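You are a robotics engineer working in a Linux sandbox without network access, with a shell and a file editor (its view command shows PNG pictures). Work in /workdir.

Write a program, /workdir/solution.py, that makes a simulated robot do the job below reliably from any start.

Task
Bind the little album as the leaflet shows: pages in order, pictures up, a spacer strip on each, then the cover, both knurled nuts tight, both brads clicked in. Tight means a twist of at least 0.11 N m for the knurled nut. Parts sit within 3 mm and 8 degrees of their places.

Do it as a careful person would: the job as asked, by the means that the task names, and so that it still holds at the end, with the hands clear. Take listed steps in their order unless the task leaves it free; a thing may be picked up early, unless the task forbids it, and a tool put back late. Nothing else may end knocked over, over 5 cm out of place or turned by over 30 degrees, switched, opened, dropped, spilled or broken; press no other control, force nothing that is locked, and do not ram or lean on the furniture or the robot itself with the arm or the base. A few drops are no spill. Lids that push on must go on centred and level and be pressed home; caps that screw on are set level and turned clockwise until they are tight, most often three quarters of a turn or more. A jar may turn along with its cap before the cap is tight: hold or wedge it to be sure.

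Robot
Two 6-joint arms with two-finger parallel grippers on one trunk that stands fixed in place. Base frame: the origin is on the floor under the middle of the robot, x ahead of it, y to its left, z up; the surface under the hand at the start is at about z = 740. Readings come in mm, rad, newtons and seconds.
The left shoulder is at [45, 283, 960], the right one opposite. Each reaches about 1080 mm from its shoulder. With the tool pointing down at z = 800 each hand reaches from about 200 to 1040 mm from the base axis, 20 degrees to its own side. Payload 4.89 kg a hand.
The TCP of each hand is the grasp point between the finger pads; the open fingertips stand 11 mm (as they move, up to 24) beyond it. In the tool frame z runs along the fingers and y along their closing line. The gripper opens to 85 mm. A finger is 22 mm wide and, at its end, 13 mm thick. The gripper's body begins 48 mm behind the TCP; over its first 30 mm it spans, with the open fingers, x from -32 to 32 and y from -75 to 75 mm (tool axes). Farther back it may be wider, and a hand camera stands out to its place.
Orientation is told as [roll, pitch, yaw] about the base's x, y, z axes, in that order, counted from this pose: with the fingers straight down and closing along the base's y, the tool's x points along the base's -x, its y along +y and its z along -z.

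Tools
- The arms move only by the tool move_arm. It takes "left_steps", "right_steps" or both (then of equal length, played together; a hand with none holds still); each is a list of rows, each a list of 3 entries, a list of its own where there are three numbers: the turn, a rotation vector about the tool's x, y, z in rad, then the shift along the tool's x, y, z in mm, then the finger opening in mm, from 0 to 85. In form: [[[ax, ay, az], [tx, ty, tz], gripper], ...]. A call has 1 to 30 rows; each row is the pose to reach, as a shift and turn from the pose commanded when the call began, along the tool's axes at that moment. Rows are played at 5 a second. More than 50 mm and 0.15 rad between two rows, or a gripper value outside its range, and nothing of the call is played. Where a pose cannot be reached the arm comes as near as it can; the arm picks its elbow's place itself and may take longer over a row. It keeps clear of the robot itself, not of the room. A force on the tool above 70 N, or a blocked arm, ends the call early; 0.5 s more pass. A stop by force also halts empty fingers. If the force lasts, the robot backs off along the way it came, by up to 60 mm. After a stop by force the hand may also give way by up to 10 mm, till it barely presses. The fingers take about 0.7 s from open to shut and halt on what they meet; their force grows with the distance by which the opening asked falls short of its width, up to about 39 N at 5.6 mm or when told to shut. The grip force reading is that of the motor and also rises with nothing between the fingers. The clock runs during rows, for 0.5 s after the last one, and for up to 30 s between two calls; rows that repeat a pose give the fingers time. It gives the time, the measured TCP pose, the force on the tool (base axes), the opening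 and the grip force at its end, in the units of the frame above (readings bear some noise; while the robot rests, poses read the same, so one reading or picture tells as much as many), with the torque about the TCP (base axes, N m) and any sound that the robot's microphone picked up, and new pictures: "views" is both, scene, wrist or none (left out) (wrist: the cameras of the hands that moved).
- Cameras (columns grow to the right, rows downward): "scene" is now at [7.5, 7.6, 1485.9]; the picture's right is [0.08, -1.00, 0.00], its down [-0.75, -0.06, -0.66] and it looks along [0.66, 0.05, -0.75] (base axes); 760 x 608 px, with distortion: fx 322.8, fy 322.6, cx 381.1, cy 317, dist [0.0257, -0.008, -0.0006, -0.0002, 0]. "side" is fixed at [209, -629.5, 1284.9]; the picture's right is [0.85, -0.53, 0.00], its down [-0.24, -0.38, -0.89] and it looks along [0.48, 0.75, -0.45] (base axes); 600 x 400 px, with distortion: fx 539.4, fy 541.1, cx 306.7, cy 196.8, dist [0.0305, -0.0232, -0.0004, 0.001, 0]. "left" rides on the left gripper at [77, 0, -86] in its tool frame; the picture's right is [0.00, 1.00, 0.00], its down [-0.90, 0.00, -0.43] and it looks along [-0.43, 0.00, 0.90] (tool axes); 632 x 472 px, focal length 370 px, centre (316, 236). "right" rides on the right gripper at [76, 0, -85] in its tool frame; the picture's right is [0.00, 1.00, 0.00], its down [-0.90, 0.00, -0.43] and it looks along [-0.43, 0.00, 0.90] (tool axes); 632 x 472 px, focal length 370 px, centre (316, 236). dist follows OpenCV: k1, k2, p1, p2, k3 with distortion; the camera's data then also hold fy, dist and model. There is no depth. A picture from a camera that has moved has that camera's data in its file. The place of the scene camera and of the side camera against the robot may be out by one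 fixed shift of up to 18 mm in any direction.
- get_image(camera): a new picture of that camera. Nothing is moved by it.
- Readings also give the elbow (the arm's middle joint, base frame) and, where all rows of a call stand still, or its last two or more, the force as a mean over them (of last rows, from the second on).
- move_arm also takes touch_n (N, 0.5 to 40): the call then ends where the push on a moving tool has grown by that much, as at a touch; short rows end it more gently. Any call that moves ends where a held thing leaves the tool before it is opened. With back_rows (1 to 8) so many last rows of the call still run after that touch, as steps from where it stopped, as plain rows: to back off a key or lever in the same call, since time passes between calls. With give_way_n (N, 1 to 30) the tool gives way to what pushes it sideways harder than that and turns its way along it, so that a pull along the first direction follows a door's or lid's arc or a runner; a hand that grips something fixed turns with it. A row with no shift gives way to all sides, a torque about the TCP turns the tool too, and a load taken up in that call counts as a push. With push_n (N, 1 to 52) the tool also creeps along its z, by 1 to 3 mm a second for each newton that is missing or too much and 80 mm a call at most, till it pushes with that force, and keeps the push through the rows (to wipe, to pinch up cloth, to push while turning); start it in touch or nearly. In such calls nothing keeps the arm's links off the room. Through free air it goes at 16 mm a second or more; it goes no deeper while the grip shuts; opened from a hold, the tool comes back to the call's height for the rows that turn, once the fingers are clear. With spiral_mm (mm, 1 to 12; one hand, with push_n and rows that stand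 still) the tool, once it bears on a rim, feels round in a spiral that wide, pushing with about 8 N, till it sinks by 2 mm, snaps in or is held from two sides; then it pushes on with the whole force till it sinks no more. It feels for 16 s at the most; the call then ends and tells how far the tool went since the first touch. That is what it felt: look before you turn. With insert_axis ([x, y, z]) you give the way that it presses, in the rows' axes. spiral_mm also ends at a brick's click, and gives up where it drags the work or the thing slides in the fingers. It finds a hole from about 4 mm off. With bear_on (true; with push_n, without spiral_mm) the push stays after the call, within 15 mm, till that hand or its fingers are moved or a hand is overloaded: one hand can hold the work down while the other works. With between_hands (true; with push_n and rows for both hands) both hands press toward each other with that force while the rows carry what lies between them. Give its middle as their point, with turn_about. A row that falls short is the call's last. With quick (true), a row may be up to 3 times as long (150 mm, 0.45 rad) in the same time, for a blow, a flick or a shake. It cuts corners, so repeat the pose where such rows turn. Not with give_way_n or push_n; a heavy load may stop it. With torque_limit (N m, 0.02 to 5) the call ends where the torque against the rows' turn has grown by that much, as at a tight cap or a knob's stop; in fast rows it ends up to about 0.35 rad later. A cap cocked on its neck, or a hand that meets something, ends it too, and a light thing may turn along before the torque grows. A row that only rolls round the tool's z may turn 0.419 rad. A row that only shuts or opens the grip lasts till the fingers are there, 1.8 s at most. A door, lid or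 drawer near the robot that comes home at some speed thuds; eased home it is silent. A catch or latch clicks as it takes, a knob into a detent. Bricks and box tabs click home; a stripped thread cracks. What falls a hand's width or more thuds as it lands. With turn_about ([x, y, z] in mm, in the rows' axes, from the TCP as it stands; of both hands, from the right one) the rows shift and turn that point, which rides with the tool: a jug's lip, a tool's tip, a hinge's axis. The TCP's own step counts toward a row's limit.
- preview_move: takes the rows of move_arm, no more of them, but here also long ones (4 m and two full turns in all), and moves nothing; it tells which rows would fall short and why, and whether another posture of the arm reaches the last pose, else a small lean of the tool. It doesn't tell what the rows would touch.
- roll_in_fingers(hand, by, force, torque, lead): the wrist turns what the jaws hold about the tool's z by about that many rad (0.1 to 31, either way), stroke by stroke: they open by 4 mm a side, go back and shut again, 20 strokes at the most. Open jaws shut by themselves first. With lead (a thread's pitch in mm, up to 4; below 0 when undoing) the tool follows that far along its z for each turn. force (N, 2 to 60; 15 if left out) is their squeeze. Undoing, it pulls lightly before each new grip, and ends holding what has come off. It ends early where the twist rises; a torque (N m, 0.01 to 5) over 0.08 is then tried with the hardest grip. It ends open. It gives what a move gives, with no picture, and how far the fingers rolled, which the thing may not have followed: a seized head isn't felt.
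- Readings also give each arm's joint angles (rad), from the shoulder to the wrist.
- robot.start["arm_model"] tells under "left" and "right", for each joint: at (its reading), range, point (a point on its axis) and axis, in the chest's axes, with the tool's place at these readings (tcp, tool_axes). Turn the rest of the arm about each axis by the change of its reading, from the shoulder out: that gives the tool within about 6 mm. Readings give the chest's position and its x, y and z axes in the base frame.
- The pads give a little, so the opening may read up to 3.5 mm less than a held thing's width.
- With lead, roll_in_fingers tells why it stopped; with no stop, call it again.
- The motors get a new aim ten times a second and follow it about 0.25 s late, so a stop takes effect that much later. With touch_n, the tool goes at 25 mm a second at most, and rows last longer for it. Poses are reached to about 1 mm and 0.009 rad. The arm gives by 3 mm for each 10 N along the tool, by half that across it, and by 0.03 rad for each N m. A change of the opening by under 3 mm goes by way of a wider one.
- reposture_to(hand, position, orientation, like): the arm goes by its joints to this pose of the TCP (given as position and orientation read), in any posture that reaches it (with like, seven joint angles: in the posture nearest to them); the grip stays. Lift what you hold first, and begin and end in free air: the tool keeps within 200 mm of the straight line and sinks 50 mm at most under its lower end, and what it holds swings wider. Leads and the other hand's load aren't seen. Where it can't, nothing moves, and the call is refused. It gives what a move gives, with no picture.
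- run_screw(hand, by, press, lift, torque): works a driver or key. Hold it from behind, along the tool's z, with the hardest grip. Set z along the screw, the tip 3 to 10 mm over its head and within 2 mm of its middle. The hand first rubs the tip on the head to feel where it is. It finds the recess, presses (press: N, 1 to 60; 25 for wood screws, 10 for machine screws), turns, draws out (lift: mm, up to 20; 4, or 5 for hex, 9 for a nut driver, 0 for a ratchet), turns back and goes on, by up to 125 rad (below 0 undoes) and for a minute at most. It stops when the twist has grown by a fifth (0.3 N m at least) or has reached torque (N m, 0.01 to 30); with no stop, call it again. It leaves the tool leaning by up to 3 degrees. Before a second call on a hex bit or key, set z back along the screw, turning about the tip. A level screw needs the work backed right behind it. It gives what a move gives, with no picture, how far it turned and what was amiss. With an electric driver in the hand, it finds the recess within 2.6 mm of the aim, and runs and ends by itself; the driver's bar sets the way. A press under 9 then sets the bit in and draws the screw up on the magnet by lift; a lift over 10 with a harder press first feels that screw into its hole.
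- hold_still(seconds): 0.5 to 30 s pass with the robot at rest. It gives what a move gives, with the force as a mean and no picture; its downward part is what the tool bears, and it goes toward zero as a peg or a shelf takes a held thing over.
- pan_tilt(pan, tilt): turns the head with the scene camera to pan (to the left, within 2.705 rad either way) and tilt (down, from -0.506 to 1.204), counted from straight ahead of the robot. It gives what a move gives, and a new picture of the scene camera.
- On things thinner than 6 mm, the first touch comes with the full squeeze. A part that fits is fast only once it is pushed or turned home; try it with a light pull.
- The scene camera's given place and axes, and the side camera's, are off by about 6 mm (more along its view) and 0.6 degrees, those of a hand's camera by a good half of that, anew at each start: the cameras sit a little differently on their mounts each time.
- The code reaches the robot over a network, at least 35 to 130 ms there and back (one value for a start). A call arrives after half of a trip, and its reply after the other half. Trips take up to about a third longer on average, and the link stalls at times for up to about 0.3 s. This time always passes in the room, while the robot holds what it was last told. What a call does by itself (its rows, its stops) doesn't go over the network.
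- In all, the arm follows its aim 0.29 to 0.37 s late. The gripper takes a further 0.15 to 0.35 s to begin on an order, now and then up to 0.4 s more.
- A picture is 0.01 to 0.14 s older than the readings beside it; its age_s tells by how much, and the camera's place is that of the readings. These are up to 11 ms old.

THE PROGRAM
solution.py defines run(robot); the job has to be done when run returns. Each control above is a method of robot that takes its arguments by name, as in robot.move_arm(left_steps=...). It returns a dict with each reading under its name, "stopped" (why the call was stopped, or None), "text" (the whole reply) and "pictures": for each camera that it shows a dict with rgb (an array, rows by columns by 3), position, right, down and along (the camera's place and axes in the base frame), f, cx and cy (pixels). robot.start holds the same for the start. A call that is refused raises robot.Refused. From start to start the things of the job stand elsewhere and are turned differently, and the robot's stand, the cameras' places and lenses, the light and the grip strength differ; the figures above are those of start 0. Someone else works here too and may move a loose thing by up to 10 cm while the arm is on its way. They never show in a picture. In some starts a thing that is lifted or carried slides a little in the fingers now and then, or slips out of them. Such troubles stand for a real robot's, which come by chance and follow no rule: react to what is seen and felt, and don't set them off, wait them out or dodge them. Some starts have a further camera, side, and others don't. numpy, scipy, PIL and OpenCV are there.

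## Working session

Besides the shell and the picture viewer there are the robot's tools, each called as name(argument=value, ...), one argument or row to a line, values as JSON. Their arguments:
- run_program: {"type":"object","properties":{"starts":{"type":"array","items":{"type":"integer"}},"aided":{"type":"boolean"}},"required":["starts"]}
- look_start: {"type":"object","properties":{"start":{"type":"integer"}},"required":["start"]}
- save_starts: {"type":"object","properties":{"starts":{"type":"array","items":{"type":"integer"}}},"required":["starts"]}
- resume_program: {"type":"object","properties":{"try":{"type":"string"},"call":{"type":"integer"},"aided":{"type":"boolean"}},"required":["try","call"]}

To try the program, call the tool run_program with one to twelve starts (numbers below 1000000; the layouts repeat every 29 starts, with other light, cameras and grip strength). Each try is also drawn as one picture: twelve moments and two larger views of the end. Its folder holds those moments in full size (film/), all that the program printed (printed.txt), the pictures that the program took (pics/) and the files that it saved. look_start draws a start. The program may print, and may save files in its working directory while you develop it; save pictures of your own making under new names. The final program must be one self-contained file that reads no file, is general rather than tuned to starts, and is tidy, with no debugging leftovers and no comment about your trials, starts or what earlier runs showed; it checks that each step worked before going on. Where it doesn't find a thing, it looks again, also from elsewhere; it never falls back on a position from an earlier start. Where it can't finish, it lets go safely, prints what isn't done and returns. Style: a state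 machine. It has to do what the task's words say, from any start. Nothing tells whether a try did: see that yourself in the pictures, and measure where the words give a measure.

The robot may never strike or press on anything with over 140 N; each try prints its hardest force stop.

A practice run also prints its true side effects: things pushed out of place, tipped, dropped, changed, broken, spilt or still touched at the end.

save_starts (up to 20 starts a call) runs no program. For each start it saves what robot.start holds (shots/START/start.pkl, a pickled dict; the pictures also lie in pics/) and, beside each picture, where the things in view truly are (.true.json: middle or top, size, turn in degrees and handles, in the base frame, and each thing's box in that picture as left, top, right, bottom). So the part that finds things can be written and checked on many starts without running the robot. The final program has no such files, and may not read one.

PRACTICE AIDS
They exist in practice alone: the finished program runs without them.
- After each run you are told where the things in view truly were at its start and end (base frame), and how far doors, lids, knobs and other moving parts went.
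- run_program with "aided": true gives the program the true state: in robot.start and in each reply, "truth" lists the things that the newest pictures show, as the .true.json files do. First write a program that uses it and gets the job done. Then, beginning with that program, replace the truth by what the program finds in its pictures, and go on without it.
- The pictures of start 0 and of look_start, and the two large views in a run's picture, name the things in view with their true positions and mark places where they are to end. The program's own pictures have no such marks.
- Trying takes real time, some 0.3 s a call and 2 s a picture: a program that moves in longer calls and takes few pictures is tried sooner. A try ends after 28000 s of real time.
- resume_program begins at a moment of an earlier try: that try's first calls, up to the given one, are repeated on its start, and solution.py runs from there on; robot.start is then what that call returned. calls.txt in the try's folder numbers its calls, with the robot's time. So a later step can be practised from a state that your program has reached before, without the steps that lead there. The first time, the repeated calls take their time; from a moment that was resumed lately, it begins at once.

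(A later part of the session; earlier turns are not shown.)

run_program(
  starts=[65,81,58,66],
  aided=true,
)

```text
start 65: the program ran to its end; ended at 491 s after 214 calls; force stops 0; side effects: none; picture: runs/016_start65/film.png
truly, at the start (base frame, mm): red page middle [601.0, 300.0, 761.0], turned -90.0 degrees; spacer strip middle [624.0, -265.0, 751.0], turned -166.0 degrees; yellow page middle [498.0, 157.0, 761.0], turned -90.0 degrees; spacer strip middle [485.0, 5.0, 751.0], turned 6.0 degrees; blue page middle [704.0, 157.0, 761.0], turned -90.0 degrees; spacer strip middle [736.0, 2.0, 751.0], turned 94.0 degrees; green page middle [498.0, 300.0, 761.0], turned -90.0 degrees; spacer strip middle [440.0, -179.0, 751.0], turned 130.0 degrees; purple page middle [601.0, 157.0, 761.0], turned -90.0 degrees; spacer strip middle [695.0, -129.0, 751.0], turned -79.0 degrees; front cover middle [704.0, 300.0, 761.0], turned -90.0 degrees; knurled nut middle [689.0, 24.0, 755.0], turned -60.0 degrees; knurled nut middle [437.0, -119.0, 755.0], turned 19.0 degrees; daisy brad middle [490.0, 69.0, 757.0], turned -22.0 degrees; daisy brad middle [532.0, -391.0, 748.0], turned -140.0 degrees; back cover middle [633.0, 5.0, 778.0], turned -90.0 degrees
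truly, at the end (base frame, mm): red page middle [634.0, 5.0, 758.0], turned -90.0 degrees; spacer strip middle [625.0, -265.0, 751.0], turned -166.0 degrees; yellow page middle [499.0, 157.0, 761.0], turned -90.0 degrees; spacer strip middle [486.0, 5.0, 751.0], turned 6.0 degrees; blue page middle [705.0, 157.0, 761.0], turned -90.0 degrees; spacer strip middle [653.0, 4.0, 760.0], turned 90.0 degrees; green page middle [499.0, 300.0, 761.0], turned -90.0 degrees; spacer strip middle [441.0, -179.0, 751.0], turned 130.0 degrees; purple page middle [602.0, 157.0, 761.0], turned -90.0 degrees; spacer strip middle [715.0, -24.0, 751.0], turned -119.0 degrees; front cover middle [705.0, 300.0, 761.0], turned -90.0 degrees; knurled nut middle [690.0, 24.0, 755.0], turned -60.0 degrees; knurled nut middle [438.0, -119.0, 755.0], turned 19.0 degrees; daisy brad middle [491.0, 69.0, 757.0], turned -22.0 degrees; daisy brad middle [532.0, -391.0, 748.0], turned -140.0 degrees; folded teal baby t-shirt middle [607.0, -656.0, 770.0], turned -89.0 degrees
Stopped in PLAN: the spacer strip could not be put in its place
Not done: spacer strip, yellow page, spacer strip, blue page, spacer strip, green page, spacer strip, purple page, spacer strip, front cover, knurled nut, knurled nut, daisy brad, daisy brad

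start 81: the program ran to its end; ended at 197 s after 67 calls; force stops 0; side effects: none; picture: runs/016_start81/film.png
truly, at the start (base frame, mm): red page middle [651.0, 300.0, 761.0], turned -90.0 degrees; spacer strip middle [507.0, 43.0, 751.0], turned -9.0 degrees; yellow page middle [548.0, 157.0, 761.0], turned -90.0 degrees; spacer strip middle [567.0, -382.0, 742.0], turned -19.0 degrees; blue page middle [754.0, 157.0, 761.0], turned -90.0 degrees; spacer strip middle [543.0, -70.0, 751.0], turned 1.0 degrees; green page middle [548.0, 300.0, 761.0], turned -90.0 degrees; spacer strip middle [507.0, -237.0, 751.0], turned -67.0 degrees; purple page middle [651.0, 157.0, 761.0], turned -90.0 degrees; spacer strip middle [747.0, -281.0, 751.0], turned 72.0 degrees; front cover middle [754.0, 300.0, 761.0], turned -90.0 degrees; knurled nut middle [792.0, -125.0, 755.0], turned 156.0 degrees; knurled nut middle [652.0, -261.0, 755.0], turned -24.0 degrees; daisy brad middle [664.0, -405.0, 748.0], turned 0.0 degrees; daisy brad middle [799.0, -320.0, 757.0], turned -85.0 degrees; album project board middle [643.0, 5.0, 750.0], turned -90.0 degrees
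truly, at the end (base frame, mm): red page middle [684.0, 5.0, 758.0], turned -89.0 degrees; spacer strip middle [702.0, 6.0, 764.0], turned -90.0 degrees; yellow page middle [548.0, 157.0, 761.0], turned -90.0 degrees; spacer strip middle [567.0, -382.0, 742.0], turned -19.0 degrees; blue page middle [754.0, 157.0, 761.0], turned -90.0 degrees; spacer strip middle [703.0, 5.0, 760.0], turned -90.0 degrees; green page middle [548.0, 300.0, 761.0], turned -90.0 degrees; spacer strip middle [507.0, -237.0, 751.0], turned -67.0 degrees; purple page middle [651.0, 157.0, 761.0], turned -90.0 degrees; spacer strip middle [747.0, -281.0, 751.0], turned 72.0 degrees; front cover middle [754.0, 300.0, 761.0], turned -90.0 degrees; knurled nut middle [792.0, -125.0, 755.0], turned 156.0 degrees; knurled nut middle [652.0, -261.0, 755.0], turned -24.0 degrees; daisy brad middle [664.0, -405.0, 748.0], turned 0.0 degrees; daisy brad middle [799.0, -320.0, 757.0], turned -85.0 degrees; folded teal baby t-shirt middle [658.0, -656.0, 770.0], turned -89.0 degrees
Stopped in CARRY: there is no room to put the spacer strip down
Not done: spacer strip, yellow page, spacer strip, blue page, spacer strip, green page, spacer strip, purple page, spacer strip, front cover, knurled nut, knurled nut, daisy brad, daisy brad

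start 58: the program ran to its end; ended at 693 s after 311 calls; force stops 0; side effects: none; picture: runs/016_start58/film.png
truly, at the start (base frame, mm): red page middle [701.0, 400.0, 761.0], turned -90.0 degrees; spacer strip middle [790.0, 71.0, 751.0], turned -87.0 degrees; yellow page middle [598.0, 257.0, 761.0], turned -90.0 degrees; spacer strip middle [710.0, -102.0, 756.0], turned 180.0 degrees; blue page middle [804.0, 257.0, 761.0], turned -90.0 degrees; spacer strip middle [567.0, 53.0, 751.0], turned 1.0 degrees; green page middle [598.0, 400.0, 761.0], turned -90.0 degrees; spacer strip middle [625.0, 117.0, 751.0], turned 147.0 degrees; purple page middle [701.0, 257.0, 761.0], turned -90.0 degrees; spacer strip middle [794.0, -265.0, 748.0], turned 169.0 degrees; front cover middle [804.0, 400.0, 761.0], turned -90.0 degrees; knurled nut middle [782.0, -47.0, 755.0], turned -82.0 degrees; knurled nut middle [774.0, -143.0, 755.0], turned -40.0 degrees; daisy brad middle [826.0, -218.0, 757.0], turned -175.0 degrees; daisy brad middle [823.0, -144.0, 757.0], turned 31.0 degrees; album project board middle [693.0, 105.0, 750.0], turned -90.0 degrees
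truly, at the end (base frame, mm): red page middle [730.0, 106.0, 758.0], turned -90.0 degrees; spacer strip middle [750.0, 107.0, 760.0], turned -90.0 degrees; yellow page middle [730.0, 107.0, 765.0], turned -90.0 degrees; spacer strip middle [750.0, 106.0, 780.0], turned -90.0 degrees; blue page middle [732.0, 106.0, 772.0], turned -90.0 degrees; spacer strip middle [751.0, 107.0, 773.0], turned -90.0 degrees; green page middle [731.0, 108.0, 779.0], turned -91.0 degrees; spacer strip middle [750.0, 106.0, 767.0], turned 90.0 degrees; purple page middle [730.0, 107.0, 786.0], turned -91.0 degrees; spacer strip middle [794.0, -267.0, 742.0], turned 176.0 degrees; front cover middle [803.0, 401.0, 761.0], turned -90.0 degrees; knurled nut middle [781.0, -46.0, 755.0], turned -81.0 degrees; knurled nut middle [773.0, -142.0, 755.0], turned -40.0 degrees; daisy brad middle [825.0, -217.0, 757.0], turned -175.0 degrees; daisy brad middle [822.0, -143.0, 757.0], turned 31.0 degrees; folded teal baby t-shirt middle [707.0, -556.0, 770.0], turned -89.0 degrees
Stopped in PLAN: the spacer strip could not be put in its place
Not done: spacer strip, front cover, knurled nut, knurled nut, daisy brad, daisy brad

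start 66: the program ran to its end; ended at 287 s after 78 calls; force stops 0; side effects: none; picture: runs/016_start66/film.png
truly, at the start (base frame, mm): red page middle [801.0, 400.0, 761.0], turned -90.0 degrees; spacer strip middle [725.0, -283.0, 748.0], turned -94.0 degrees; yellow page middle [698.0, 257.0, 761.0], turned -90.0 degrees; spacer strip middle [928.0, -20.0, 756.0], turned -94.0 degrees; blue page middle [904.0, 257.0, 761.0], turned -90.0 degrees; spacer strip middle [851.0, -285.0, 747.0], turned -138.0 degrees; green page middle [698.0, 400.0, 761.0], turned -90.0 degrees; spacer strip middle [952.0, -209.0, 751.0], turned -56.0 degrees; purple page middle [801.0, 257.0, 761.0], turned -90.0 degrees; spacer strip middle [899.0, -155.0, 751.0], turned 75.0 degrees; front cover middle [904.0, 400.0, 761.0], turned -90.0 degrees; knurled nut middle [894.0, -3.0, 755.0], turned -34.0 degrees; knurled nut middle [705.0, -250.0, 755.0], turned 78.0 degrees; daisy brad middle [722.0, 140.0, 757.0], turned 28.0 degrees; daisy brad middle [842.0, -50.0, 757.0], turned -77.0 degrees; album project board middle [793.0, 105.0, 750.0], turned -90.0 degrees
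truly, at the end (base frame, mm): red page middle [835.0, 105.0, 781.0], turned -89.0 degrees; spacer strip middle [725.0, -284.0, 748.0], turned -94.0 degrees; yellow page middle [698.0, 257.0, 761.0], turned -90.0 degrees; spacer strip middle [929.0, -20.0, 756.0], turned -94.0 degrees; blue page middle [904.0, 257.0, 761.0], turned -90.0 degrees; spacer strip middle [851.0, -285.0, 747.0], turned -138.0 degrees; green page middle [698.0, 400.0, 761.0], turned -90.0 degrees; spacer strip middle [952.0, -209.0, 751.0], turned -56.0 degrees; purple page middle [801.0, 257.0, 761.0], turned -90.0 degrees; spacer strip middle [899.0, -155.0, 751.0], turned 74.0 degrees; front cover middle [904.0, 400.0, 761.0], turned -90.0 degrees; knurled nut middle [894.0, -3.0, 755.0], turned -34.0 degrees; knurled nut middle [705.0, -250.0, 755.0], turned 78.0 degrees; daisy brad middle [722.0, 140.0, 757.0], turned 28.0 degrees; daisy brad middle [842.0, -50.0, 757.0], turned -77.0 degrees; folded teal baby t-shirt middle [807.0, -556.0, 770.0], turned -89.0 degrees
Stopped in SURVEY: no red page was found
Not done: red page, spacer strip, yellow page, spacer strip, blue page, spacer strip, green page, spacer strip, purple page, spacer strip, front cover, knurled nut, knurled nut, daisy brad, daisy brad
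```

```bash
cd /workdir && ls runs | tail -8 && cat src/p1_geometry.py src/p2_models.py
```

```text
014_start53
014_start55
014_start56
015_start9
016_start58
016_start65
016_start66
016_start81
import enum
import itertools
import math
from dataclasses import dataclass, field

import cv2
import numpy as np
from scipy.optimize import least_squares, minimize
from scipy.spatial.transform import Rotation

# ---------------------------------------------------------------------------
# Geometry: poses are 4 x 4 matrices, lengths are mm, angles are rad.
# ---------------------------------------------------------------------------

UP = np.array([0.0, 0.0, 1.0])
DOWN_AXES = np.diag([-1.0, 1.0, -1.0])
inv = np.linalg.inv
norm = np.linalg.norm


def pose(position=(0, 0, 0), axes=np.eye(3)):
    result = np.eye(4)
    result[:3, :3], result[:3, 3] = axes, position
    return result


def turn(vector):
    return cv2.Rodrigues(np.array(vector, float))[0]


def turn_vector(axes):
    return Rotation.from_matrix(axes[:3, :3]).as_rotvec()


def spin(angle):
    return turn([0, 0, angle])


def nudge(six):
    """A small motion: a shift in mm, then a turn in hundredths of a radian."""
    return pose(six[:3], turn(np.asarray(six[3:6]) / 100))


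def shifted(frame, shift):
    return pose(frame[:3, 3] + shift, frame[:3, :3])


def at_height(frame, z):
    return shifted(frame, UP * (z - frame[2, 3]))


def apply(frame, points):
    return np.asarray(points, float) @ frame[:3, :3].T + frame[:3, 3]


def unit(vector):
    return np.asarray(vector, float) / max(norm(vector), 1e-9)


def wrap(angle, period=2 * math.pi):
    return (angle + period / 2) % period - period / 2


def tilt(frame):
    return math.acos(np.clip(frame[2, 2], -1, 1))


def swing(start, end):
    """The shortest turn, as a vector, that takes one direction to another."""
    axis = np.cross(start, end)
    return unit(axis) * math.atan2(norm(axis), np.dot(start, end))


def heading(frame):
    """How far a frame is turned about its z once that is swung upright."""
    level = turn(swing(frame[:3, 2], UP)) @ frame[:3, :3]
    return math.atan2(level[1, 0], level[0, 0])


def hand_axes(yaw, lean_x=0.0, lean_y=0.0):
    return turn([lean_x, lean_y, 0]) @ spin(yaw) @ DOWN_AXES


def hand_angles(frame):
    """The inverse of hand_axes."""
    axes = frame[:3, :3] @ DOWN_AXES
    return np.array([heading(axes), *swing(UP, axes[:, 2])[:2]])


def corners(xs, ys, zs):
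    return np.array(list(itertools.product(xs, ys, zs)), float)


# ---------------------------------------------------------------------------
# The kit. Places are in the board's frame: the origin is under the middle of
# the back cover, on the felt; x points to the leaflet and y to the pages.
# ---------------------------------------------------------------------------

TABLE_HEIGHT, BOARD_THICKNESS = 740.0, 9.0
BOARD_X, BOARD_Y = (-205.0, 125.0), (-360.0, 360.0)
TABLE_FRONT, TABLE_RIGHT = -235.0, -505.0
POSTS, POST_TOP = ((20.0, -36.0), (20.0, 36.0)), 58.0
BRAD_HOLES = ((-14.0, -41.0), (-14.0, 41.0))
BACK_COVER_TOP, LAYER, COVER_TOP = 5.5, 7.0, 46.0
THREAD_START, THREAD_PITCH = 51.3, 0.8
RAIL_TOP = 9.0
PAGE_RESTS = {"red page": (-32, 295), "yellow page": (-135, 152), "blue page": (71, 152),
              "green page": (-135, 295), "purple page": (-32, 152), "front cover": (71, 295)}

# Boxes are (x, y, size in x, size in y, bottom, top).
PEGS = [(x, y, 18, 8, 0, 9) for x in (-150, -92, -34, 24, 82) for y in (-106, -198)]
BLOCK = (-80, -286, 24, 80, 0, 12)
JIG = ([(side * 33.85, 0, 9.8, 131.5, 0, 4.7) for side in (-1, 1)]
       + [(0, side * 60.85, 77.5, 9.8, 0, 4.7) for side in (-1, 1)])
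RAILS = [(x, y + side * 45, 42, 8, 0, RAIL_TOP) for x, y in PAGE_RESTS.values() for side in (-1, 1)]
BOARD_RIM = ([(x, 0, 0.1, 720, -BOARD_THICKNESS, 0) for x in BOARD_X]
             + [(-40, y, 330, 0.1, -BOARD_THICKNESS, 0) for y in BOARD_Y])
WOODWORK = PEGS + [BLOCK] + JIG + RAILS + BOARD_RIM
BACK_COVER = (0, 0, 57, 111, 0, BACK_COVER_TOP)
POST_BOXES = [(x, y, 5, 5, 0, POST_TOP) for x, y in POSTS]

# Tints are (log red / green, log green / blue), less the felt's.
WOOD, BRASS, TEAL = (0.14, 0.28), (0.2, 0.73), (-0.38, -0.22)
PINK, YELLOW, ORANGE = (0.4, -0.22), (0.12, 0.82), (0.55, 0.75)


def box_corners(box, margin=0.0):
    x, y, size_x, size_y, bottom, top = box
    half_x, half_y = size_x / 2 + margin, size_y / 2 + margin
    return corners((x - half_x, x + half_x), (y - half_y, y + half_y), (bottom, top))


def box_sides(box):
    x, y, size_x, size_y, bottom, top = box
    return ([(x + side * size_x / 2, y, 0.1, size_y, bottom, top) for side in (-1, 1)]
            + [(x, y + side * size_y / 2, size_x, 0.1, bottom, top) for side in (-1, 1)])


def circle(x, y, radius, heights, count=12):
    angles = np.arange(count) * 2 * math.pi / count
    return np.array([[x + radius * math.cos(a), y + radius * math.sin(a), z] for z in heights for a in angles])


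def plate(size_x, size_y, radius, heights, x=0.0):
    """The corners of a plate with rounded corners."""
    reach_x, reach_y = size_x / 2 - radius, size_y / 2 - radius
    return np.vstack([circle(x + sx * reach_x, sy * reach_y, radius, heights) for sx in (-1, 1) for sy in (-1, 1)])


def long_sides(size_x, thickness):
    return corners((-size_x / 2, size_x / 2), np.arange(-54, 54.1, 2), np.linspace(-thickness / 2, thickness / 2, 3))


@dataclass(eq=False)
class Kind:
    """A sort of part. Its frame is in the middle of its body, with z up and y along it."""
    name: str
    family: str
    tints: tuple        # one for each colour of the model
    solids: list        # (corners of a convex piece, index of its tint)
    marks: list         # (corners of a hole or picture in the top face)
    skin: np.ndarray    # points that the fingers may touch
    rest: float         # the frame's height over what the part stands on
    spare: float        # how far over its underside the fingertips stay

    @property
    def flat(self):
        return self.family in ("page", "strip")

    @property
    def points(self):
        return np.vstack([self.skin] + [piece for piece, _ in self.solids])


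def page_kind(name, tint, thickness, picture):
    top = thickness / 2
    holes = [circle(x, y, 3.2, [top]) for x, y in POSTS]
    return Kind(name, "page", (tint,), [(plate(56, 110, 5, (-top, top)), 0)], holes + [picture],
                long_sides(56, thickness), rest=top, spare=-0.7)


PHOTO = plate(30, 80, 0.1, [5.3], x=-8.5)
PAGES = [page_kind(name, tint, 3.2, PHOTO) for name, tint in (
    ("red page", (0.75, -0.02)), ("yellow page", YELLOW), ("blue page", (-0.35, -0.52)),
    ("green page", (-0.4, 0.43)), ("purple page", (0.26, -0.57)))]
YELLOW_PAGE = PAGES[1]
COVER = page_kind("front cover", TEAL, 5.2, plate(24, 56, 0.1, [2.8], x=-11))
STRIP = Kind("spacer strip", "strip", (WOOD,), [(plate(16, 110, 3, (-2, 2)), 0)],
             [circle(0, y, 3.2, [2]) for _, y in POSTS], long_sides(16, 4), rest=2.0, spare=0.8)
# The nut is drawn wider at the top, since its bright face spreads in a picture and its dark foot fades.
NUT = Kind("knurled nut", "nut", (BRASS,), [(np.vstack([circle(0, 0, 12.7, [6], 24), circle(0, 0, 11.1, [-6], 24)]), 0)],
           [circle(0, 0, 2.75, [6.2])], circle(0, 0, 11.2, np.linspace(-6, 6, 7), 36), rest=6.0, spare=3.0)
PETAL_AXES = circle(0, 0, 6.7, [0], 6)[:, [1, 0]]
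PETALS = [np.vstack([circle(x, y, 3.5, [-5]), circle(x, y, 4, [3.7]), circle(x, y, 2.6, [5.2])]) for x, y in PETAL_AXES]
BRAD_EYE = np.vstack([circle(0, 0, 3.55, [5.3]), circle(0, 0, 2, [6])])
BRAD_PIN = np.vstack([circle(0, 0, 2, (-5, -8.5)), circle(0, 0, 1, [-10])])
BRAD = Kind("daisy brad", "brad", (PINK, YELLOW, ORANGE),
            [(petal, 0) for petal in PETALS] + [(BRAD_EYE, 1), (circle(0, 0, 4, [-5]), 1), (BRAD_PIN, 2)], [],
            np.vstack([circle(x, y, 3.7, np.linspace(-5, 4, 5)) for x, y in PETAL_AXES] + [BRAD_EYE]),
            rest=10.0, spare=2.0)

LEAFLET_STEPS = [kind for page in PAGES for kind in (page, STRIP)] + [COVER, NUT, NUT, BRAD, BRAD]


def tip_reach(opening):
    """How far the fingertips stand beyond the TCP."""
    return float(np.interp(opening, [0, 8, 16, 23, 30, 40, 56, 70, 85],
                           [23.9, 24.3, 24.3, 24.0, 23.4, 22.4, 19.8, 16.0, 10.8]))


def finger_solids(opening):
    """The fingers and their links as convex pieces in the tool's frame."""
    half, tip, solids = opening / 2, tip_reach(opening), []
    for side in (-1, 1):
        solids.append(np.vstack([corners((-11.2, 11.2), (side * half, side * (half + 8)), (tip, tip - 38)),
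                                 corners((-11.2, 11.2), [side * (half + 14)], (tip - 12, tip - 38))]))
        solids.append(np.vstack([corners((-14, 14), (side * (half + 6), side * (half + 28)), (tip - 30, tip - 45)),
                                 corners((-19.5, 19.5), (side * (half / 2 + 4), side * (0.6 * half + 48)), (-48, -36))]))
    return solids


HAND_BODY = np.vstack([corners((-32, 0, 32), (-70, -35, 0, 35, 70), (-48, -78)), corners((50, 102), (-26, 26), (-62, -110)),
                       circle(0, 0, 48, (-110, -160)), circle(0, 0, 70, (-200, -280))])


def hand_points(opening, shut_to=None):
    """Points on the underside of the hand, with the way that the fingertips sweep as they shut."""
    half, tip, along = opening / 2, tip_reach(opening), np.linspace(-11, 11, 7)
    points = [corners(along, half + np.array([0, 4, 8, 11.8]), [tip]), corners(along, [half + 14], [tip - 14]),
              corners((-11, 11), (half, half + 12), (tip - 7, tip - 14, tip - 22)),
              corners((-14, 0, 14), (half + 18, half + 26), [tip - 32]), corners((-20, 0, 20), [0.6 * half + 48], [-36])]
    if shut_to is not None:
        for width in np.linspace(shut_to + 1.5, opening, 3):
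            points.append(corners(along, (width / 2, width / 2 + 11), [tip_reach(width)]))
    points = np.vstack(points)
    return np.vstack([points, points * [1, -1, 1], HAND_BODY])


class Bench:
    """What stands on the table: the board with its fittings, the album so far and loose things."""

    ORIGIN, SHAPE = np.array([-330.0, -640.0]), (750, 1160)
    LOOSE_HEIGHT = 15.0

    def __init__(self):
        self.placed = []
        x, y = np.meshgrid(*(np.arange(n) + o for n, o in zip(self.SHAPE, self.ORIGIN)), indexing="ij")
        on_board = (abs(x - np.mean(BOARD_X)) < np.ptp(BOARD_X) / 2 + 0.5) & (abs(y) < BOARD_Y[1] + 0.5)
        self.floor = np.where(on_board, 0.0, np.where(y < TABLE_RIGHT - 10, 10.0, -BOARD_THICKNESS))
        self.cells = np.dstack([x, y, self.floor]).astype(np.float32)
        self.leaflet = np.where(abs(y - 10) < 205, np.clip((x - 152) / 0.49, 0, 266) - BOARD_THICKNESS, -99.0)
        self.near_leaflet = np.where(abs(y - 28) < 245, np.clip((x - 138) / 0.49, 0, 270) - BOARD_THICKNESS, -99.0)
        self.loose = np.zeros(self.SHAPE, bool)
        self.refresh()

    def boxes(self, only=None):
        """The parts that are in place, or only those of one kind, as boxes."""
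        boxes = []
        for kind, place in self.placed:
            if only in (None, kind):
                points = apply(place, np.vstack([kind.skin] + kind.marks))
                low, high = points.min(0), points.max(0)
                boxes.append((*(low + high)[:2] / 2, *(high - low + 2 * (not kind.flat))[:2], low[2], high[2]))
        return boxes

    def fixtures(self):
        return WOODWORK + [BACK_COVER] + POST_BOXES + self.boxes()

    def lookalikes(self, kind):
        """Fixed things that have the colour of this kind of part."""
        if kind is STRIP:
            return WOODWORK + [side for box in self.boxes(STRIP) for side in box_sides(box)[1:]]
        if kind is NUT:
            return POST_BOXES + self.boxes(NUT) + [side for box in self.boxes(YELLOW_PAGE) for side in box_sides(box)]
        return self.boxes(kind)

    def seats(self, kind):
        """The poses in which the next part of this kind sits in the album."""
        layer = BACK_COVER_TOP + LAYER * len(self.boxes(STRIP))
        if kind is STRIP:
            return [pose([POSTS[0][0], 0, layer + LAYER - kind.rest], spin(yaw)) for yaw in (0, math.pi)]
        if kind.flat:
            return [pose([0, 0, layer + kind.rest])]
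        spots, height = (POSTS, COVER_TOP + 6) if kind is NUT else (BRAD_HOLES, COVER_TOP + 5)
        return [pose([*spot, height], spin(k * math.pi / 3)) for spot in spots for k in range(6)
                if all(norm(place[:2, 3] - spot) > 5 for _, place in self.placed)]

    def refresh(self):
        """Rebuilds the height maps: of what is certain, of all that may be in the way, and of that with room around it."""
        self.fixed = np.maximum(self.floor, self.leaflet)
        for box in self.fixtures():
            (i0, j0, _), (i1, j1, _) = np.round(box_corners(box, 0.3)[[0, -1]] - [*self.ORIGIN, 0]).astype(int)
            patch = self.fixed[i0:i1 + 1, j0:j1 + 1]
            np.maximum(patch, box[5], out=patch)
        self.cautious = np.maximum(np.maximum(self.fixed, self.near_leaflet), self.floor + self.LOOSE_HEIGHT * self.loose)
        self.roomy = cv2.dilate(np.maximum(self.cautious, self.LOOSE_HEIGHT).astype(np.float32), np.ones((41, 41)))

    def lookup(self, grid, points):
        index = np.round(np.asarray(points)[..., :2] - self.ORIGIN).astype(int)
        return grid[np.clip(index[..., 0], 0, self.SHAPE[0] - 1), np.clip(index[..., 1], 0, self.SHAPE[1] - 1)]

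    def clearances(self, grid, frame, points):
        placed = apply(frame, points)
        return placed[:, 2] - self.lookup(grid, placed)

    def safe_height(self, frame, points):
        """The lowest height at which a frame can travel here with these points."""
        return frame[2, 3] + 8 - self.clearances(self.roomy, frame, points).min()

    def support(self, kind, place):
        """The height of what a part would stand on if it lay level at this place."""
        half_x, half_y = (kind.skin.max(axis=0)[:2] - 1.5) if kind.flat else (6, 6) if kind is NUT else (0, 0)
        sole = corners(np.linspace(-half_x, half_x, 5), np.linspace(-half_y, half_y, 25), [0])
        return float(self.lookup(self.fixed, apply(pose(place[:3, 3], spin(heading(place))), sole)).max())

    def window(self, centre, radius):
        low, high = (np.clip(np.round(centre[:2] - self.ORIGIN + r), 0, self.SHAPE).astype(int) for r in (-radius, radius))
        return slice(low[0], high[0]), slice(low[1], high[1])

    def note_loose(self, views, centre, radius, but=None):
        """Marks as taken the spots where no view shows bare felt or table. but is a (kind, pose) to leave out."""
        window = self.window(centre, radius)
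        points = self.cells[window] + np.float32([0, 0, 2.5])
        bare, foreign = np.zeros((2, *points.shape[:2]), bool)
        for view in views:
            known = view.cover([box_corners(box, 1.2) for box in self.fixtures()], grow=1)
            plain = norm(view.tints - np.float32([-0.02, -0.03]), axis=2) < 0.13
            if but:
                plain |= view.cover([apply(but[1], piece) for piece, _ in but[0].solids], grow=4)
            state = view.sample(np.where(view.free & plain, 1, 2 * (view.free & ~known)).astype(np.uint8), points)
            bare |= state == 1
            foreign |= state == 2
        taken = cv2.morphologyEx((foreign & ~bare).astype(np.uint8), cv2.MORPH_OPEN, np.ones((3, 3))) > 0
        self.loose[window] = np.where(bare | foreign, taken, self.loose[window])
        self.refresh()

    @staticmethod
    def may_hold_parts(x, y):
        """Whether a spot is on the table and not behind the leaflet's foot."""
        return (x > TABLE_FRONT - 15) & (y > TABLE_RIGHT) & (y < 480) & (x < np.where(abs(y - 28) < 245, 157, 250))
```

```bash
cd /workdir && cat src/p3_vision.py
```

```text
# ---------------------------------------------------------------------------
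# Seeing
# ---------------------------------------------------------------------------

def log_tints(image):
    logs = np.log(image.astype(np.float32) + 4)
    return logs[..., :2] - logs[..., 1:]


def likeness(tints, tint):
    """From 0 to 1: how much of a pixel is of this tint rather than grey."""
    size = norm(tint)
    along = tints @ np.float32(tint) / size ** 2
    across = abs(tints @ np.float32([tint[1], -tint[0]])) / size
    most = 1.8 if tint == WOOD else 3.0
    return (np.clip((along - 0.44) / 0.2, 0, 1) * np.clip((most - along) / 0.2, 0, 1)
            * np.clip((0.18 - across) / 0.05, 0, 1)).astype(np.float32)


def board_from_scene(picture):
    """Where the coloured pages on their rests put the board, and how many pages agree."""
    step, z = 4.0, TABLE_HEIGHT + BOARD_THICKNESS
    xs, ys = np.arange(250, 1250, step), np.arange(-500, 800, step)
    points = corners(xs, ys, [z + RAIL_TOP]) - picture["position"]
    axes = np.array([picture["right"], picture["down"], picture["along"]])
    lens = np.array([[picture["f"], 0, picture["cx"]], [0, picture.get("fy", picture["f"]), picture["cy"]], [0, 0, 1]])
    rays = points @ axes.T
    rays[:, 2] = np.maximum(rays[:, 2], 0.5 * norm(rays[:, :2], axis=1))
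    pixels = cv2.projectPoints(rays, np.zeros(3), np.zeros(3), lens, np.array(picture.get("dist", np.zeros(5))))[0]
    image = cv2.remap(picture["rgb"], pixels.reshape(len(xs), len(ys), 2).astype(np.float32), None, cv2.INTER_LINEAR)
    tints = log_tints(image)
    tints -= np.median(tints[image.min(axis=2) > 40], axis=0)
    shares = [np.minimum(cv2.blur(likeness(tints, kind.tints[0]), (28, 14)) / 0.5, 1.3) for kind in PAGES + [COVER]]
    best = (-1.0, None)
    for yaw in sorted(np.arange(-0.3, 0.31, 0.05), key=abs):
        offsets = [np.round(spin(yaw)[:2, :2] @ rest / step).astype(int) for rest in PAGE_RESTS.values()]
        votes = sum(np.roll(share, -offset, axis=(0, 1)) for share, offset in zip(shares, offsets))
        votes = cv2.GaussianBlur(votes, (0, 0), 1.5)
        i, j = np.unravel_index(votes.argmax(), votes.shape)
        if votes[i, j] > best[0] + 0.15:
            best = (float(votes[i, j]), pose([xs[i], ys[j], z], spin(yaw)))
    return best


class View:
    """A hand camera's picture, with its place and with what the fingers leave free."""

    def __init__(self, arm):
        picture = arm.reply["pictures"][arm.side]
        self.arm, self.focal = arm, picture["f"]
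        self.middle = np.array([picture["cx"], picture["cy"]]) - 0.5
        self.image = cv2.GaussianBlur(picture["rgb"].astype(np.float32), (0, 0), 0.6)
        self.hand_in_base = pose(arm.reply[arm.side + "_position"], camera_axes(picture) @ arm.stated_eye[:3, :3].T)
        self.width = arm.width
        self.update()

    def update(self):
        """Takes over the arm's present calibration."""
        self.hand = inv(self.arm.board) @ self.hand_in_base
        self.camera = self.hand @ self.arm.eye
        self.tints = log_tints(self.image) - self.arm.felt
        self.free = ~self.cover([apply(self.hand, piece) for piece in finger_solids(self.width)], grow=2)
        self.free[-75:, :50] = self.free[-75:, -50:] = False
        self.evidences = {}

    def project(self, points, camera=None):
        camera = self.camera if camera is None else camera
        rays = (np.asarray(points) - camera[:3, 3]) @ camera[:3, :3]
        return rays[..., :2] / np.maximum(rays[..., 2:], 5.0) * self.focal + self.middle

    def sample(self, image, points):
        """An image's values at a grid of points; 0 outside it."""
        mode = cv2.INTER_NEAREST if image.dtype == np.uint8 else cv2.INTER_LINEAR
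        return cv2.remap(image, self.project(points).astype(np.float32), None, mode)

    def cover(self, solids, grow=0):
        """The pixels that these convex pieces cover."""
        mask = np.zeros(self.image.shape[:2], np.uint8)
        for piece in solids:
            cv2.fillConvexPoly(mask, cv2.convexHull(np.round(self.project(piece)).astype(np.int32)), 1)
        return cv2.dilate(mask, np.ones((2 * grow + 1,) * 2, np.uint8)) > 0

    def evidence(self, kind, bench):
        """For each of a kind's tints where it shows, and how much each pixel counts."""
        if kind not in self.evidences:
            layers = np.dstack([likeness(self.tints, tint) for tint in kind.tints])
            body = layers[..., 0]
            if kind is NUT:
                body[(self.image[..., 1] > 225) & (self.tints[..., 1] > 0.15) & (self.tints[..., 0] < 0.08)] = 1
            if kind in (NUT, STRIP):
                light = self.image[..., 0] * body
                around = cv2.morphologyEx(light, cv2.MORPH_CLOSE, cv2.getStructuringElement(cv2.MORPH_ELLIPSE, (25, 25)))
                body *= np.clip((self.image[..., 0] / (around + 1) - 0.6) / 0.2, 0, 1)
            hidden = self.cover([box_corners(box, 0.8) for box in bench.lookalikes(kind)], grow=1)
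            self.evidences[kind] = layers, (self.free * ~hidden).astype(np.float32)
        return self.evidences[kind]


def camera_axes(picture):
    return Rotation.from_matrix(np.c_[picture["right"], picture["down"], picture["along"]]).as_matrix()


def top_edges(x, y, size_x, size_y, z, outward=1):
    """Points along a level rectangle, each with the direction that leads off the wood."""
    rows = []
    for axis, half, other in ((0, size_x / 2, size_y / 2), (1, size_y / 2, size_x / 2)):
        for side, offset in itertools.product((-1, 1), np.linspace(2.5 - other, other - 2.5, max(2, round(other / 1.8)))):
            row = np.array([x, y, z, 0, 0, 0], float)
            row[[axis, 1 - axis, 3 + axis]] += side * half, offset, side * outward
            rows.append(row)
    return np.array(rows)


BOARD_EDGES = np.vstack([top_edges(0, 0, 77.5, 131.5, 4.7), top_edges(0, 0, 57.9, 111.9, 4.7, -1)]
                        + [top_edges(x, y, size_x - 0.2, size_y - 0.2, top) for x, y, size_x, size_y, _, top in PEGS + [BLOCK]])


def find_edges(view, camera, free, reach):
    """Looks for the woodwork's top edges within reach pixels of where they should show."""
    points, outward = BOARD_EDGES[:, :3], BOARD_EDGES[:, 3:]
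    pixels = view.project(points, camera)
    along = view.project(points + 0.3 * np.cross(UP, outward), camera) - pixels
    normals = np.c_[along[:, 1], -along[:, 0]] / (norm(along, axis=1)[:, None] + 1e-9)
    normals *= np.sign(((view.project(points + 0.3 * outward, camera) - pixels) * normals).sum(1))[:, None]
    steps = np.arange(-reach - 2.5, reach + 2.6, 0.5)
    line = (pixels[:, None] + normals[:, None] * steps[None, :, None]).astype(np.float32)
    seen = cv2.remap(free.astype(np.uint8), line, None, cv2.INTER_NEAREST).all(axis=1)
    profile = cv2.remap(view.image, line, None, cv2.INTER_LINEAR)
    wood = cv2.remap(likeness(view.tints, WOOD), line, None, cv2.INTER_LINEAR)[:, :-8]
    light = profile.sum(axis=2)
    drop = (light[:, 3:-5] - light[:, 5:-3]) / math.sqrt(3)
    peak = (drop >= np.roll(drop, 1, axis=1)) & (drop > np.roll(drop, -1, axis=1))
    bright = (light[:, :-8] / (light.max(axis=1, keepdims=True) + 1)) ** 4
    merit = peak * drop * wood * bright / (1 + (steps[4:-4] / (1.5 * reach)) ** 2)
    rows, best = np.arange(len(points)), np.clip(merit.argmax(axis=1), 1, merit.shape[1] - 2)
    before, at, after = (drop[rows, best + k] for k in (-1, 0, 1))
    offset = steps[4:-4][best] + 0.25 * np.clip((before - after) / np.minimum(before - 2 * at + after, -1e-6), -1, 1)
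    found = seen & (merit[rows, best] > 3)
    return points[found], (pixels + normals * offset[:, None])[found], normals[found]


def board_shift(four):
    return nudge([*four[:3], 0, 0, four[3]])


def fit_board(views, bench, spread, reaches):
    """Fits the camera's mount (6 numbers) and the board's place (4) to the woodwork's edges.

    spread tells how far each number may be off. Returns the numbers, how many edges fit and their share."""
    def cameras(x):
        return [inv(board_shift(x[6:])) @ view.camera @ nudge(x[:6]) for view in views]

    def misses(x):
        return np.concatenate([((view.project(points, camera) - pixels) * normals).sum(1)
                               for view, camera, (points, pixels, normals) in zip(views, cameras(x), edges)])

    free = [view.free & ~view.cover([box_corners(box) for box in bench.boxes()]) for view in views]
    x = np.zeros(10)
    for reach in reaches:
        edges = [find_edges(view, camera, mask, reach) for view, camera, mask in zip(views, cameras(x), free)]
        scaled = least_squares(lambda s: np.r_[misses(s * spread), 0.3 * s], x / spread, loss="soft_l1" if reach > 4 else "cauchy",
                               f_scale=max(0.3, reach / 8), x_scale=1 / np.maximum(spread, 0.1), max_nfev=15).x
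        x = scaled * spread
    good = abs(misses(x)) < 0.7
    return x, int(good.sum()), good.mean() if len(good) else 0.0


def best_match(maps, templates):
    """For each cell the best score of any template on any map, and which map and template gave it."""
    scores = np.array([[cv2.filter2D(values, -1, template, borderType=cv2.BORDER_REPLICATE) for template in templates]
                       for values in maps]).reshape(-1, *maps[0].shape)
    return scores.max(axis=0), np.divmod(scores.argmax(axis=0), len(templates))


def jig_from_view(view):
    """The shift of the board that lays the jig and the pegs on the wood in a view."""
    step, xs, ys = 1.5, np.arange(-240, 240.1, 1.5), np.arange(-300, 300.1, 1.5)
    grid = corners(xs, ys, [5]).reshape(len(xs), len(ys), 3)
    wood = view.sample(likeness(view.tints, WOOD) * view.free, grid).astype(np.float32)
    teal = view.sample(likeness(view.tints, TEAL) * view.free, grid).astype(np.float32)
    yaws, local = np.arange(-0.15, 0.151, 0.025), corners(*[np.arange(-84, 84.1, step)] * 2, [0]).reshape(113, 113, 3)
    templates = []
    for yaw in yaws:
        x, y, _ = np.moveaxis(abs(local @ spin(yaw)), 2, 0)
        inside, rim = (x < 28) & (y < 55), (x > 29) & (x < 38.5) & (y < 65.5) | (y > 56) & (y < 65.5) & (x < 38.5)
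        templates.append(np.float32(rim / rim.sum() - inside / inside.sum()) / 2)
    score, (_, which) = best_match([wood - teal], templates)
    i, j = np.unravel_index(score.argmax(), score.shape)
    return float(score[i, j]), pose([xs[i], ys[j], 0], spin(yaws[which[i, j]]))


def footprint_template(kind, yaw, step):
    """Weights that add up a kind's tint over its footprint and take off what lies around it."""
    reach = step * math.ceil((70 if kind.flat else 22) / step)
    axis = np.arange(-reach, reach + 0.1, step)
    x, y, _ = np.moveaxis(corners(axis, axis, [0]).reshape(len(axis), len(axis), 3) @ spin(yaw), 2, 0)
    if kind is STRIP:
        inside, around = (abs(x) < 5.5) & (abs(y) < 53), (abs(x) > 12) & (abs(x) < 18) & (abs(y) < 53) | (abs(x) < 6) & (abs(y) > 58)
    elif kind.flat:
        inside = (abs(x) < 27) & (abs(y) < 54) & ((x > 12) | (abs(y) > 44))
        around = (abs(x) < 36) & (abs(y) < 63) & ((abs(x) > 31) | (abs(y) > 58)) | (abs(x + 8) < 12) & (abs(y) < 30)
    else:
        inside, around = np.hypot(x, y) < 9, abs(np.hypot(x, y) - 19) < 3
    return np.float32(inside / inside.sum() - (0.4 if kind.flat else 0.8) * around / around.sum())


def spot(kind, views, bench, centre, radius, heights):
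    """Likely poses of parts of a kind at one of these heights, the best first, as (score, pose)."""
    step = 2.0 if kind.flat else 1.5
    cells = bench.cells[bench.window(centre, radius)]
    xs, ys = (np.arange(cells[0, 0, k], cells[-1, -1, k], step) for k in (0, 1))
    grid = corners(xs, ys, [0]).reshape(len(xs), len(ys), 3)
    allowed = bench.may_hold_parts(grid[..., 0], grid[..., 1])

    def mosaic(z):
        total, weights = np.full(grid.shape[:2], 0.3e-4), np.full(grid.shape[:2], 1e-4)
        for view in views:
            layers, weight = view.evidence(kind, bench)
            shown = layers[..., 0] if kind is not BRAD else cv2.morphologyEx(layers[..., 0], cv2.MORPH_CLOSE, np.ones((9, 9)))
            nearness = (300 / norm(grid - view.camera[:3, 3], axis=2)) ** 8
            total += nearness * view.sample(shown * weight, grid + UP * z)
            weights += nearness * view.sample(weight, grid + UP * z)
        return np.float32(total / weights)

    maps = [mosaic(z) for z in heights]
    yaws = np.arange(0, math.pi * (1 if kind is STRIP else 2), math.pi / 30 if kind is STRIP else math.pi / 18) if kind.flat else [0.0]
    score, (which_map, which_yaw) = best_match(maps, [footprint_template(kind, yaw, step) for yaw in yaws])
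    score[~allowed] = 0
    found = []
    while score.max() > 0.42 and len(found) < 10:
        i, j = np.unravel_index(score.argmax(), score.shape)
        place = pose([xs[i], ys[j], heights[which_map[i, j]]], spin(yaws[which_yaw[i, j]]))
        found.append((float(score[i, j]), place))
        x, y, _ = np.moveaxis(abs(apply(inv(place), grid)), 2, 0)
        score[(x < (18 if kind is STRIP else 60)) & (y < 85) if kind.flat else np.hypot(x, y) < 21] = 0
    return found


class Matcher:
    """Draws a part's model into some views and moves it until it covers the part's tints."""

    FINE = 3

    def __init__(self, kind, views, bench, near):
        self.kind, self.patches = kind, []
        self.pieces = [piece for piece, _ in kind.solids] + kind.marks
        self.points, self.splits = np.vstack(self.pieces), np.cumsum([len(piece) for piece in self.pieces])[:-1]
        self.middles = np.array([piece.mean(axis=0) for piece, _ in kind.solids])
        for view in views:
            layers, weight = view.evidence(kind, bench)
            pixels = view.project(apply(near, self.points))
            margin = 12 * view.focal / norm(near[:3, 3] - view.camera[:3, 3])
            (u0, v0), (u1, v1) = (np.clip(np.round(edge), 0, weight.shape[::-1]).astype(int)
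                                  for edge in (pixels.min(axis=0) - margin, pixels.max(axis=0) + margin))
            if u1 - u0 > 15 and v1 - v0 > 15:
                self.patches.append((view, np.array([u0, v0]), layers[v0:v1, u0:u1], weight[v0:v1, u0:u1, None]))

    def draw(self, place, view, corner, shape):
        pixels = (view.project(apply(place, self.points)) - corner + 0.5) * self.FINE - 0.5
        hulls = [cv2.convexHull(piece) for piece in np.split(np.round(pixels * 16).astype(np.int32), self.splits)]
        eye = apply(inv(place), view.camera[:3, 3])
        canvas = np.zeros((shape[0] * self.FINE, shape[1] * self.FINE, shape[2]), np.uint8)
        for k in np.argsort(-norm(self.middles - eye, axis=1)):
            cv2.fillConvexPoly(canvas, hulls[k], (255 * np.eye(3)[self.kind.solids[k][1]]).tolist(), shift=4)
        if eye[2] > 0:
            for hull in hulls[len(self.middles):]:
                cv2.fillConvexPoly(canvas, hull, 0, shift=4)
        return cv2.resize(canvas, shape[1::-1], interpolation=cv2.INTER_AREA).reshape(shape) * np.float32(1 / 255)

    def misses(self, place, blur):
        """The blurred difference between drawing and pictures, thinned out to match the blur."""
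        skip = max(1, int(blur))
        parts = [cv2.GaussianBlur((self.draw(place, view, corner, layers.shape) - layers) * weight, (0, 0), blur)
                 for view, corner, layers, weight in self.patches]
        return np.concatenate([part[::skip, ::skip].ravel() for part in parts] + [[0.0]]) * skip

    def cost(self, place, blur=1.0):
        return float(np.square(self.misses(place, blur)).sum())

    def refine(self, place, spread, blurs=(4, 2, 1), axes=None):
        """Gauss-Newton. spread tells how far each of the six numbers of a nudge, in these axes, may go."""
        pivot = pose(place[:3, 3], place[:3, :3] if axes is None else axes)
        spread = np.asarray(spread, float)
        moving, x = np.flatnonzero(spread), np.zeros(6)
        probes = np.array([0.4, 0.4, 0.6, 1, 3, 1] if self.kind.flat else [0.4, 0.4, 0.6, 5, 5, 5])

        def moved(six):
            return pivot @ nudge(six) @ inv(pivot) @ place

        def total(six, residual):
            return residual @ residual + np.square(six[moving] / spread[moving]).sum()

        for blur in blurs:
            residual = self.misses(moved(x), blur)
            for _ in range(5):
                slopes = np.array([(self.misses(moved(x + np.eye(6)[k] * probes[k]), blur) - residual) / probes[k] for k in moving])
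                stiffness = np.diag(1 / spread[moving] ** 2)
                change = np.zeros(6)
                change[moving] = -np.linalg.solve(slopes @ slopes.T + stiffness, slopes @ residual + stiffness @ x[moving])
                trials = [(x + share * change, self.misses(moved(x + share * change), blur)) for share in (0.5, 1, 2)]
                best = min(trials, key=lambda trial: total(*trial))
                gain = total(x, residual) - total(*best)
                if gain > 0:
                    x, residual = best
                if gain < 0.004 * total(x, residual):
                    break
        return moved(x)

    def agreement(self, place):
        """The share of the model that shows its tints, in the worst view that sees enough of it."""
        shares = []
        for view, corner, layers, weight in self.patches:
            drawn = self.draw(place, view, corner, layers.shape).sum(axis=2, keepdims=True)
            if (drawn * weight).sum() > 0.3 * drawn.sum() + 30:
                shares.append((drawn * weight * layers.max(axis=2, keepdims=True)).sum() / (drawn * weight).sum())
        return float(min(shares, default=0.0))


def attitudes(kind, place):
    """Poses to start from: the ways that a part may lie."""
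    if kind.flat:
        turns = [(0, 0, 0), (0.25, 0, 0), (-0.25, 0, 0), (0, 0.8, 0), (0, -0.8, 0)]
        return [place @ pose(axes=turn(vector)) for vector in turns]
    leans = [(0.0, 0.0)] + [(lean, k * 2 * math.pi / count) for lean, count in ((0.55, 8), (1.05, 10), (1.57, 12)) for k in range(count)]
    if kind is BRAD:
        leans += [(math.pi - lean, way) for lean, way in leans if lean < 1.5]
    spins = np.arange(3) * math.pi / 9 if kind is BRAD else [0.0]
    return [pose(place[:3, 3], spin(way) @ turn([lean, 0, 0]) @ spin(twist)) for lean, way in leans for twist in spins]


def levelled(place, z):
    return pose([*place[:2, 3], z], spin(heading(place)))


@dataclass
class Sighting:
    """A part as it was seen: its pose, whether it lies level, and how well the model fits."""
    place: np.ndarray
    level: bool
    agreement: float


def fit_part(kind, views, bench, rough, search=True):
    """The pose of the part near a rough one, from views that show it from different sides."""
    matcher = Matcher(kind, views, bench, rough)
    spread = [10, 10, 10, 30, 60, 20] if kind.flat else [10, 10, 10, 60, 60, 0 if kind is NUT else 60]
    starts = sorted(attitudes(kind, rough), key=lambda place: matcher.cost(place, 2))[:5] if search else []
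    fits = [matcher.refine(place, spread, (4, 2)) for place in starts + [rough]]
    place = matcher.refine(min(fits, key=matcher.cost), spread, (1,))
    if kind in (STRIP, NUT) and place[2, 2] < 0:
        place = place @ pose(axes=turn([0, math.pi, 0]))
    height = bench.support(kind, place) + kind.rest
    pitched = kind.flat and abs(place[2, 1]) > 0.035
    level = abs(height - place[2, 3]) < 3 and not pitched and tilt(place) < (0.45 if kind is STRIP else 0.22)
    if level:
        place = matcher.refine(levelled(place, height), [5, 5, 0, 0, 0, spread[5]], (1,))
    return Sighting(place, level, matcher.agreement(place))
```

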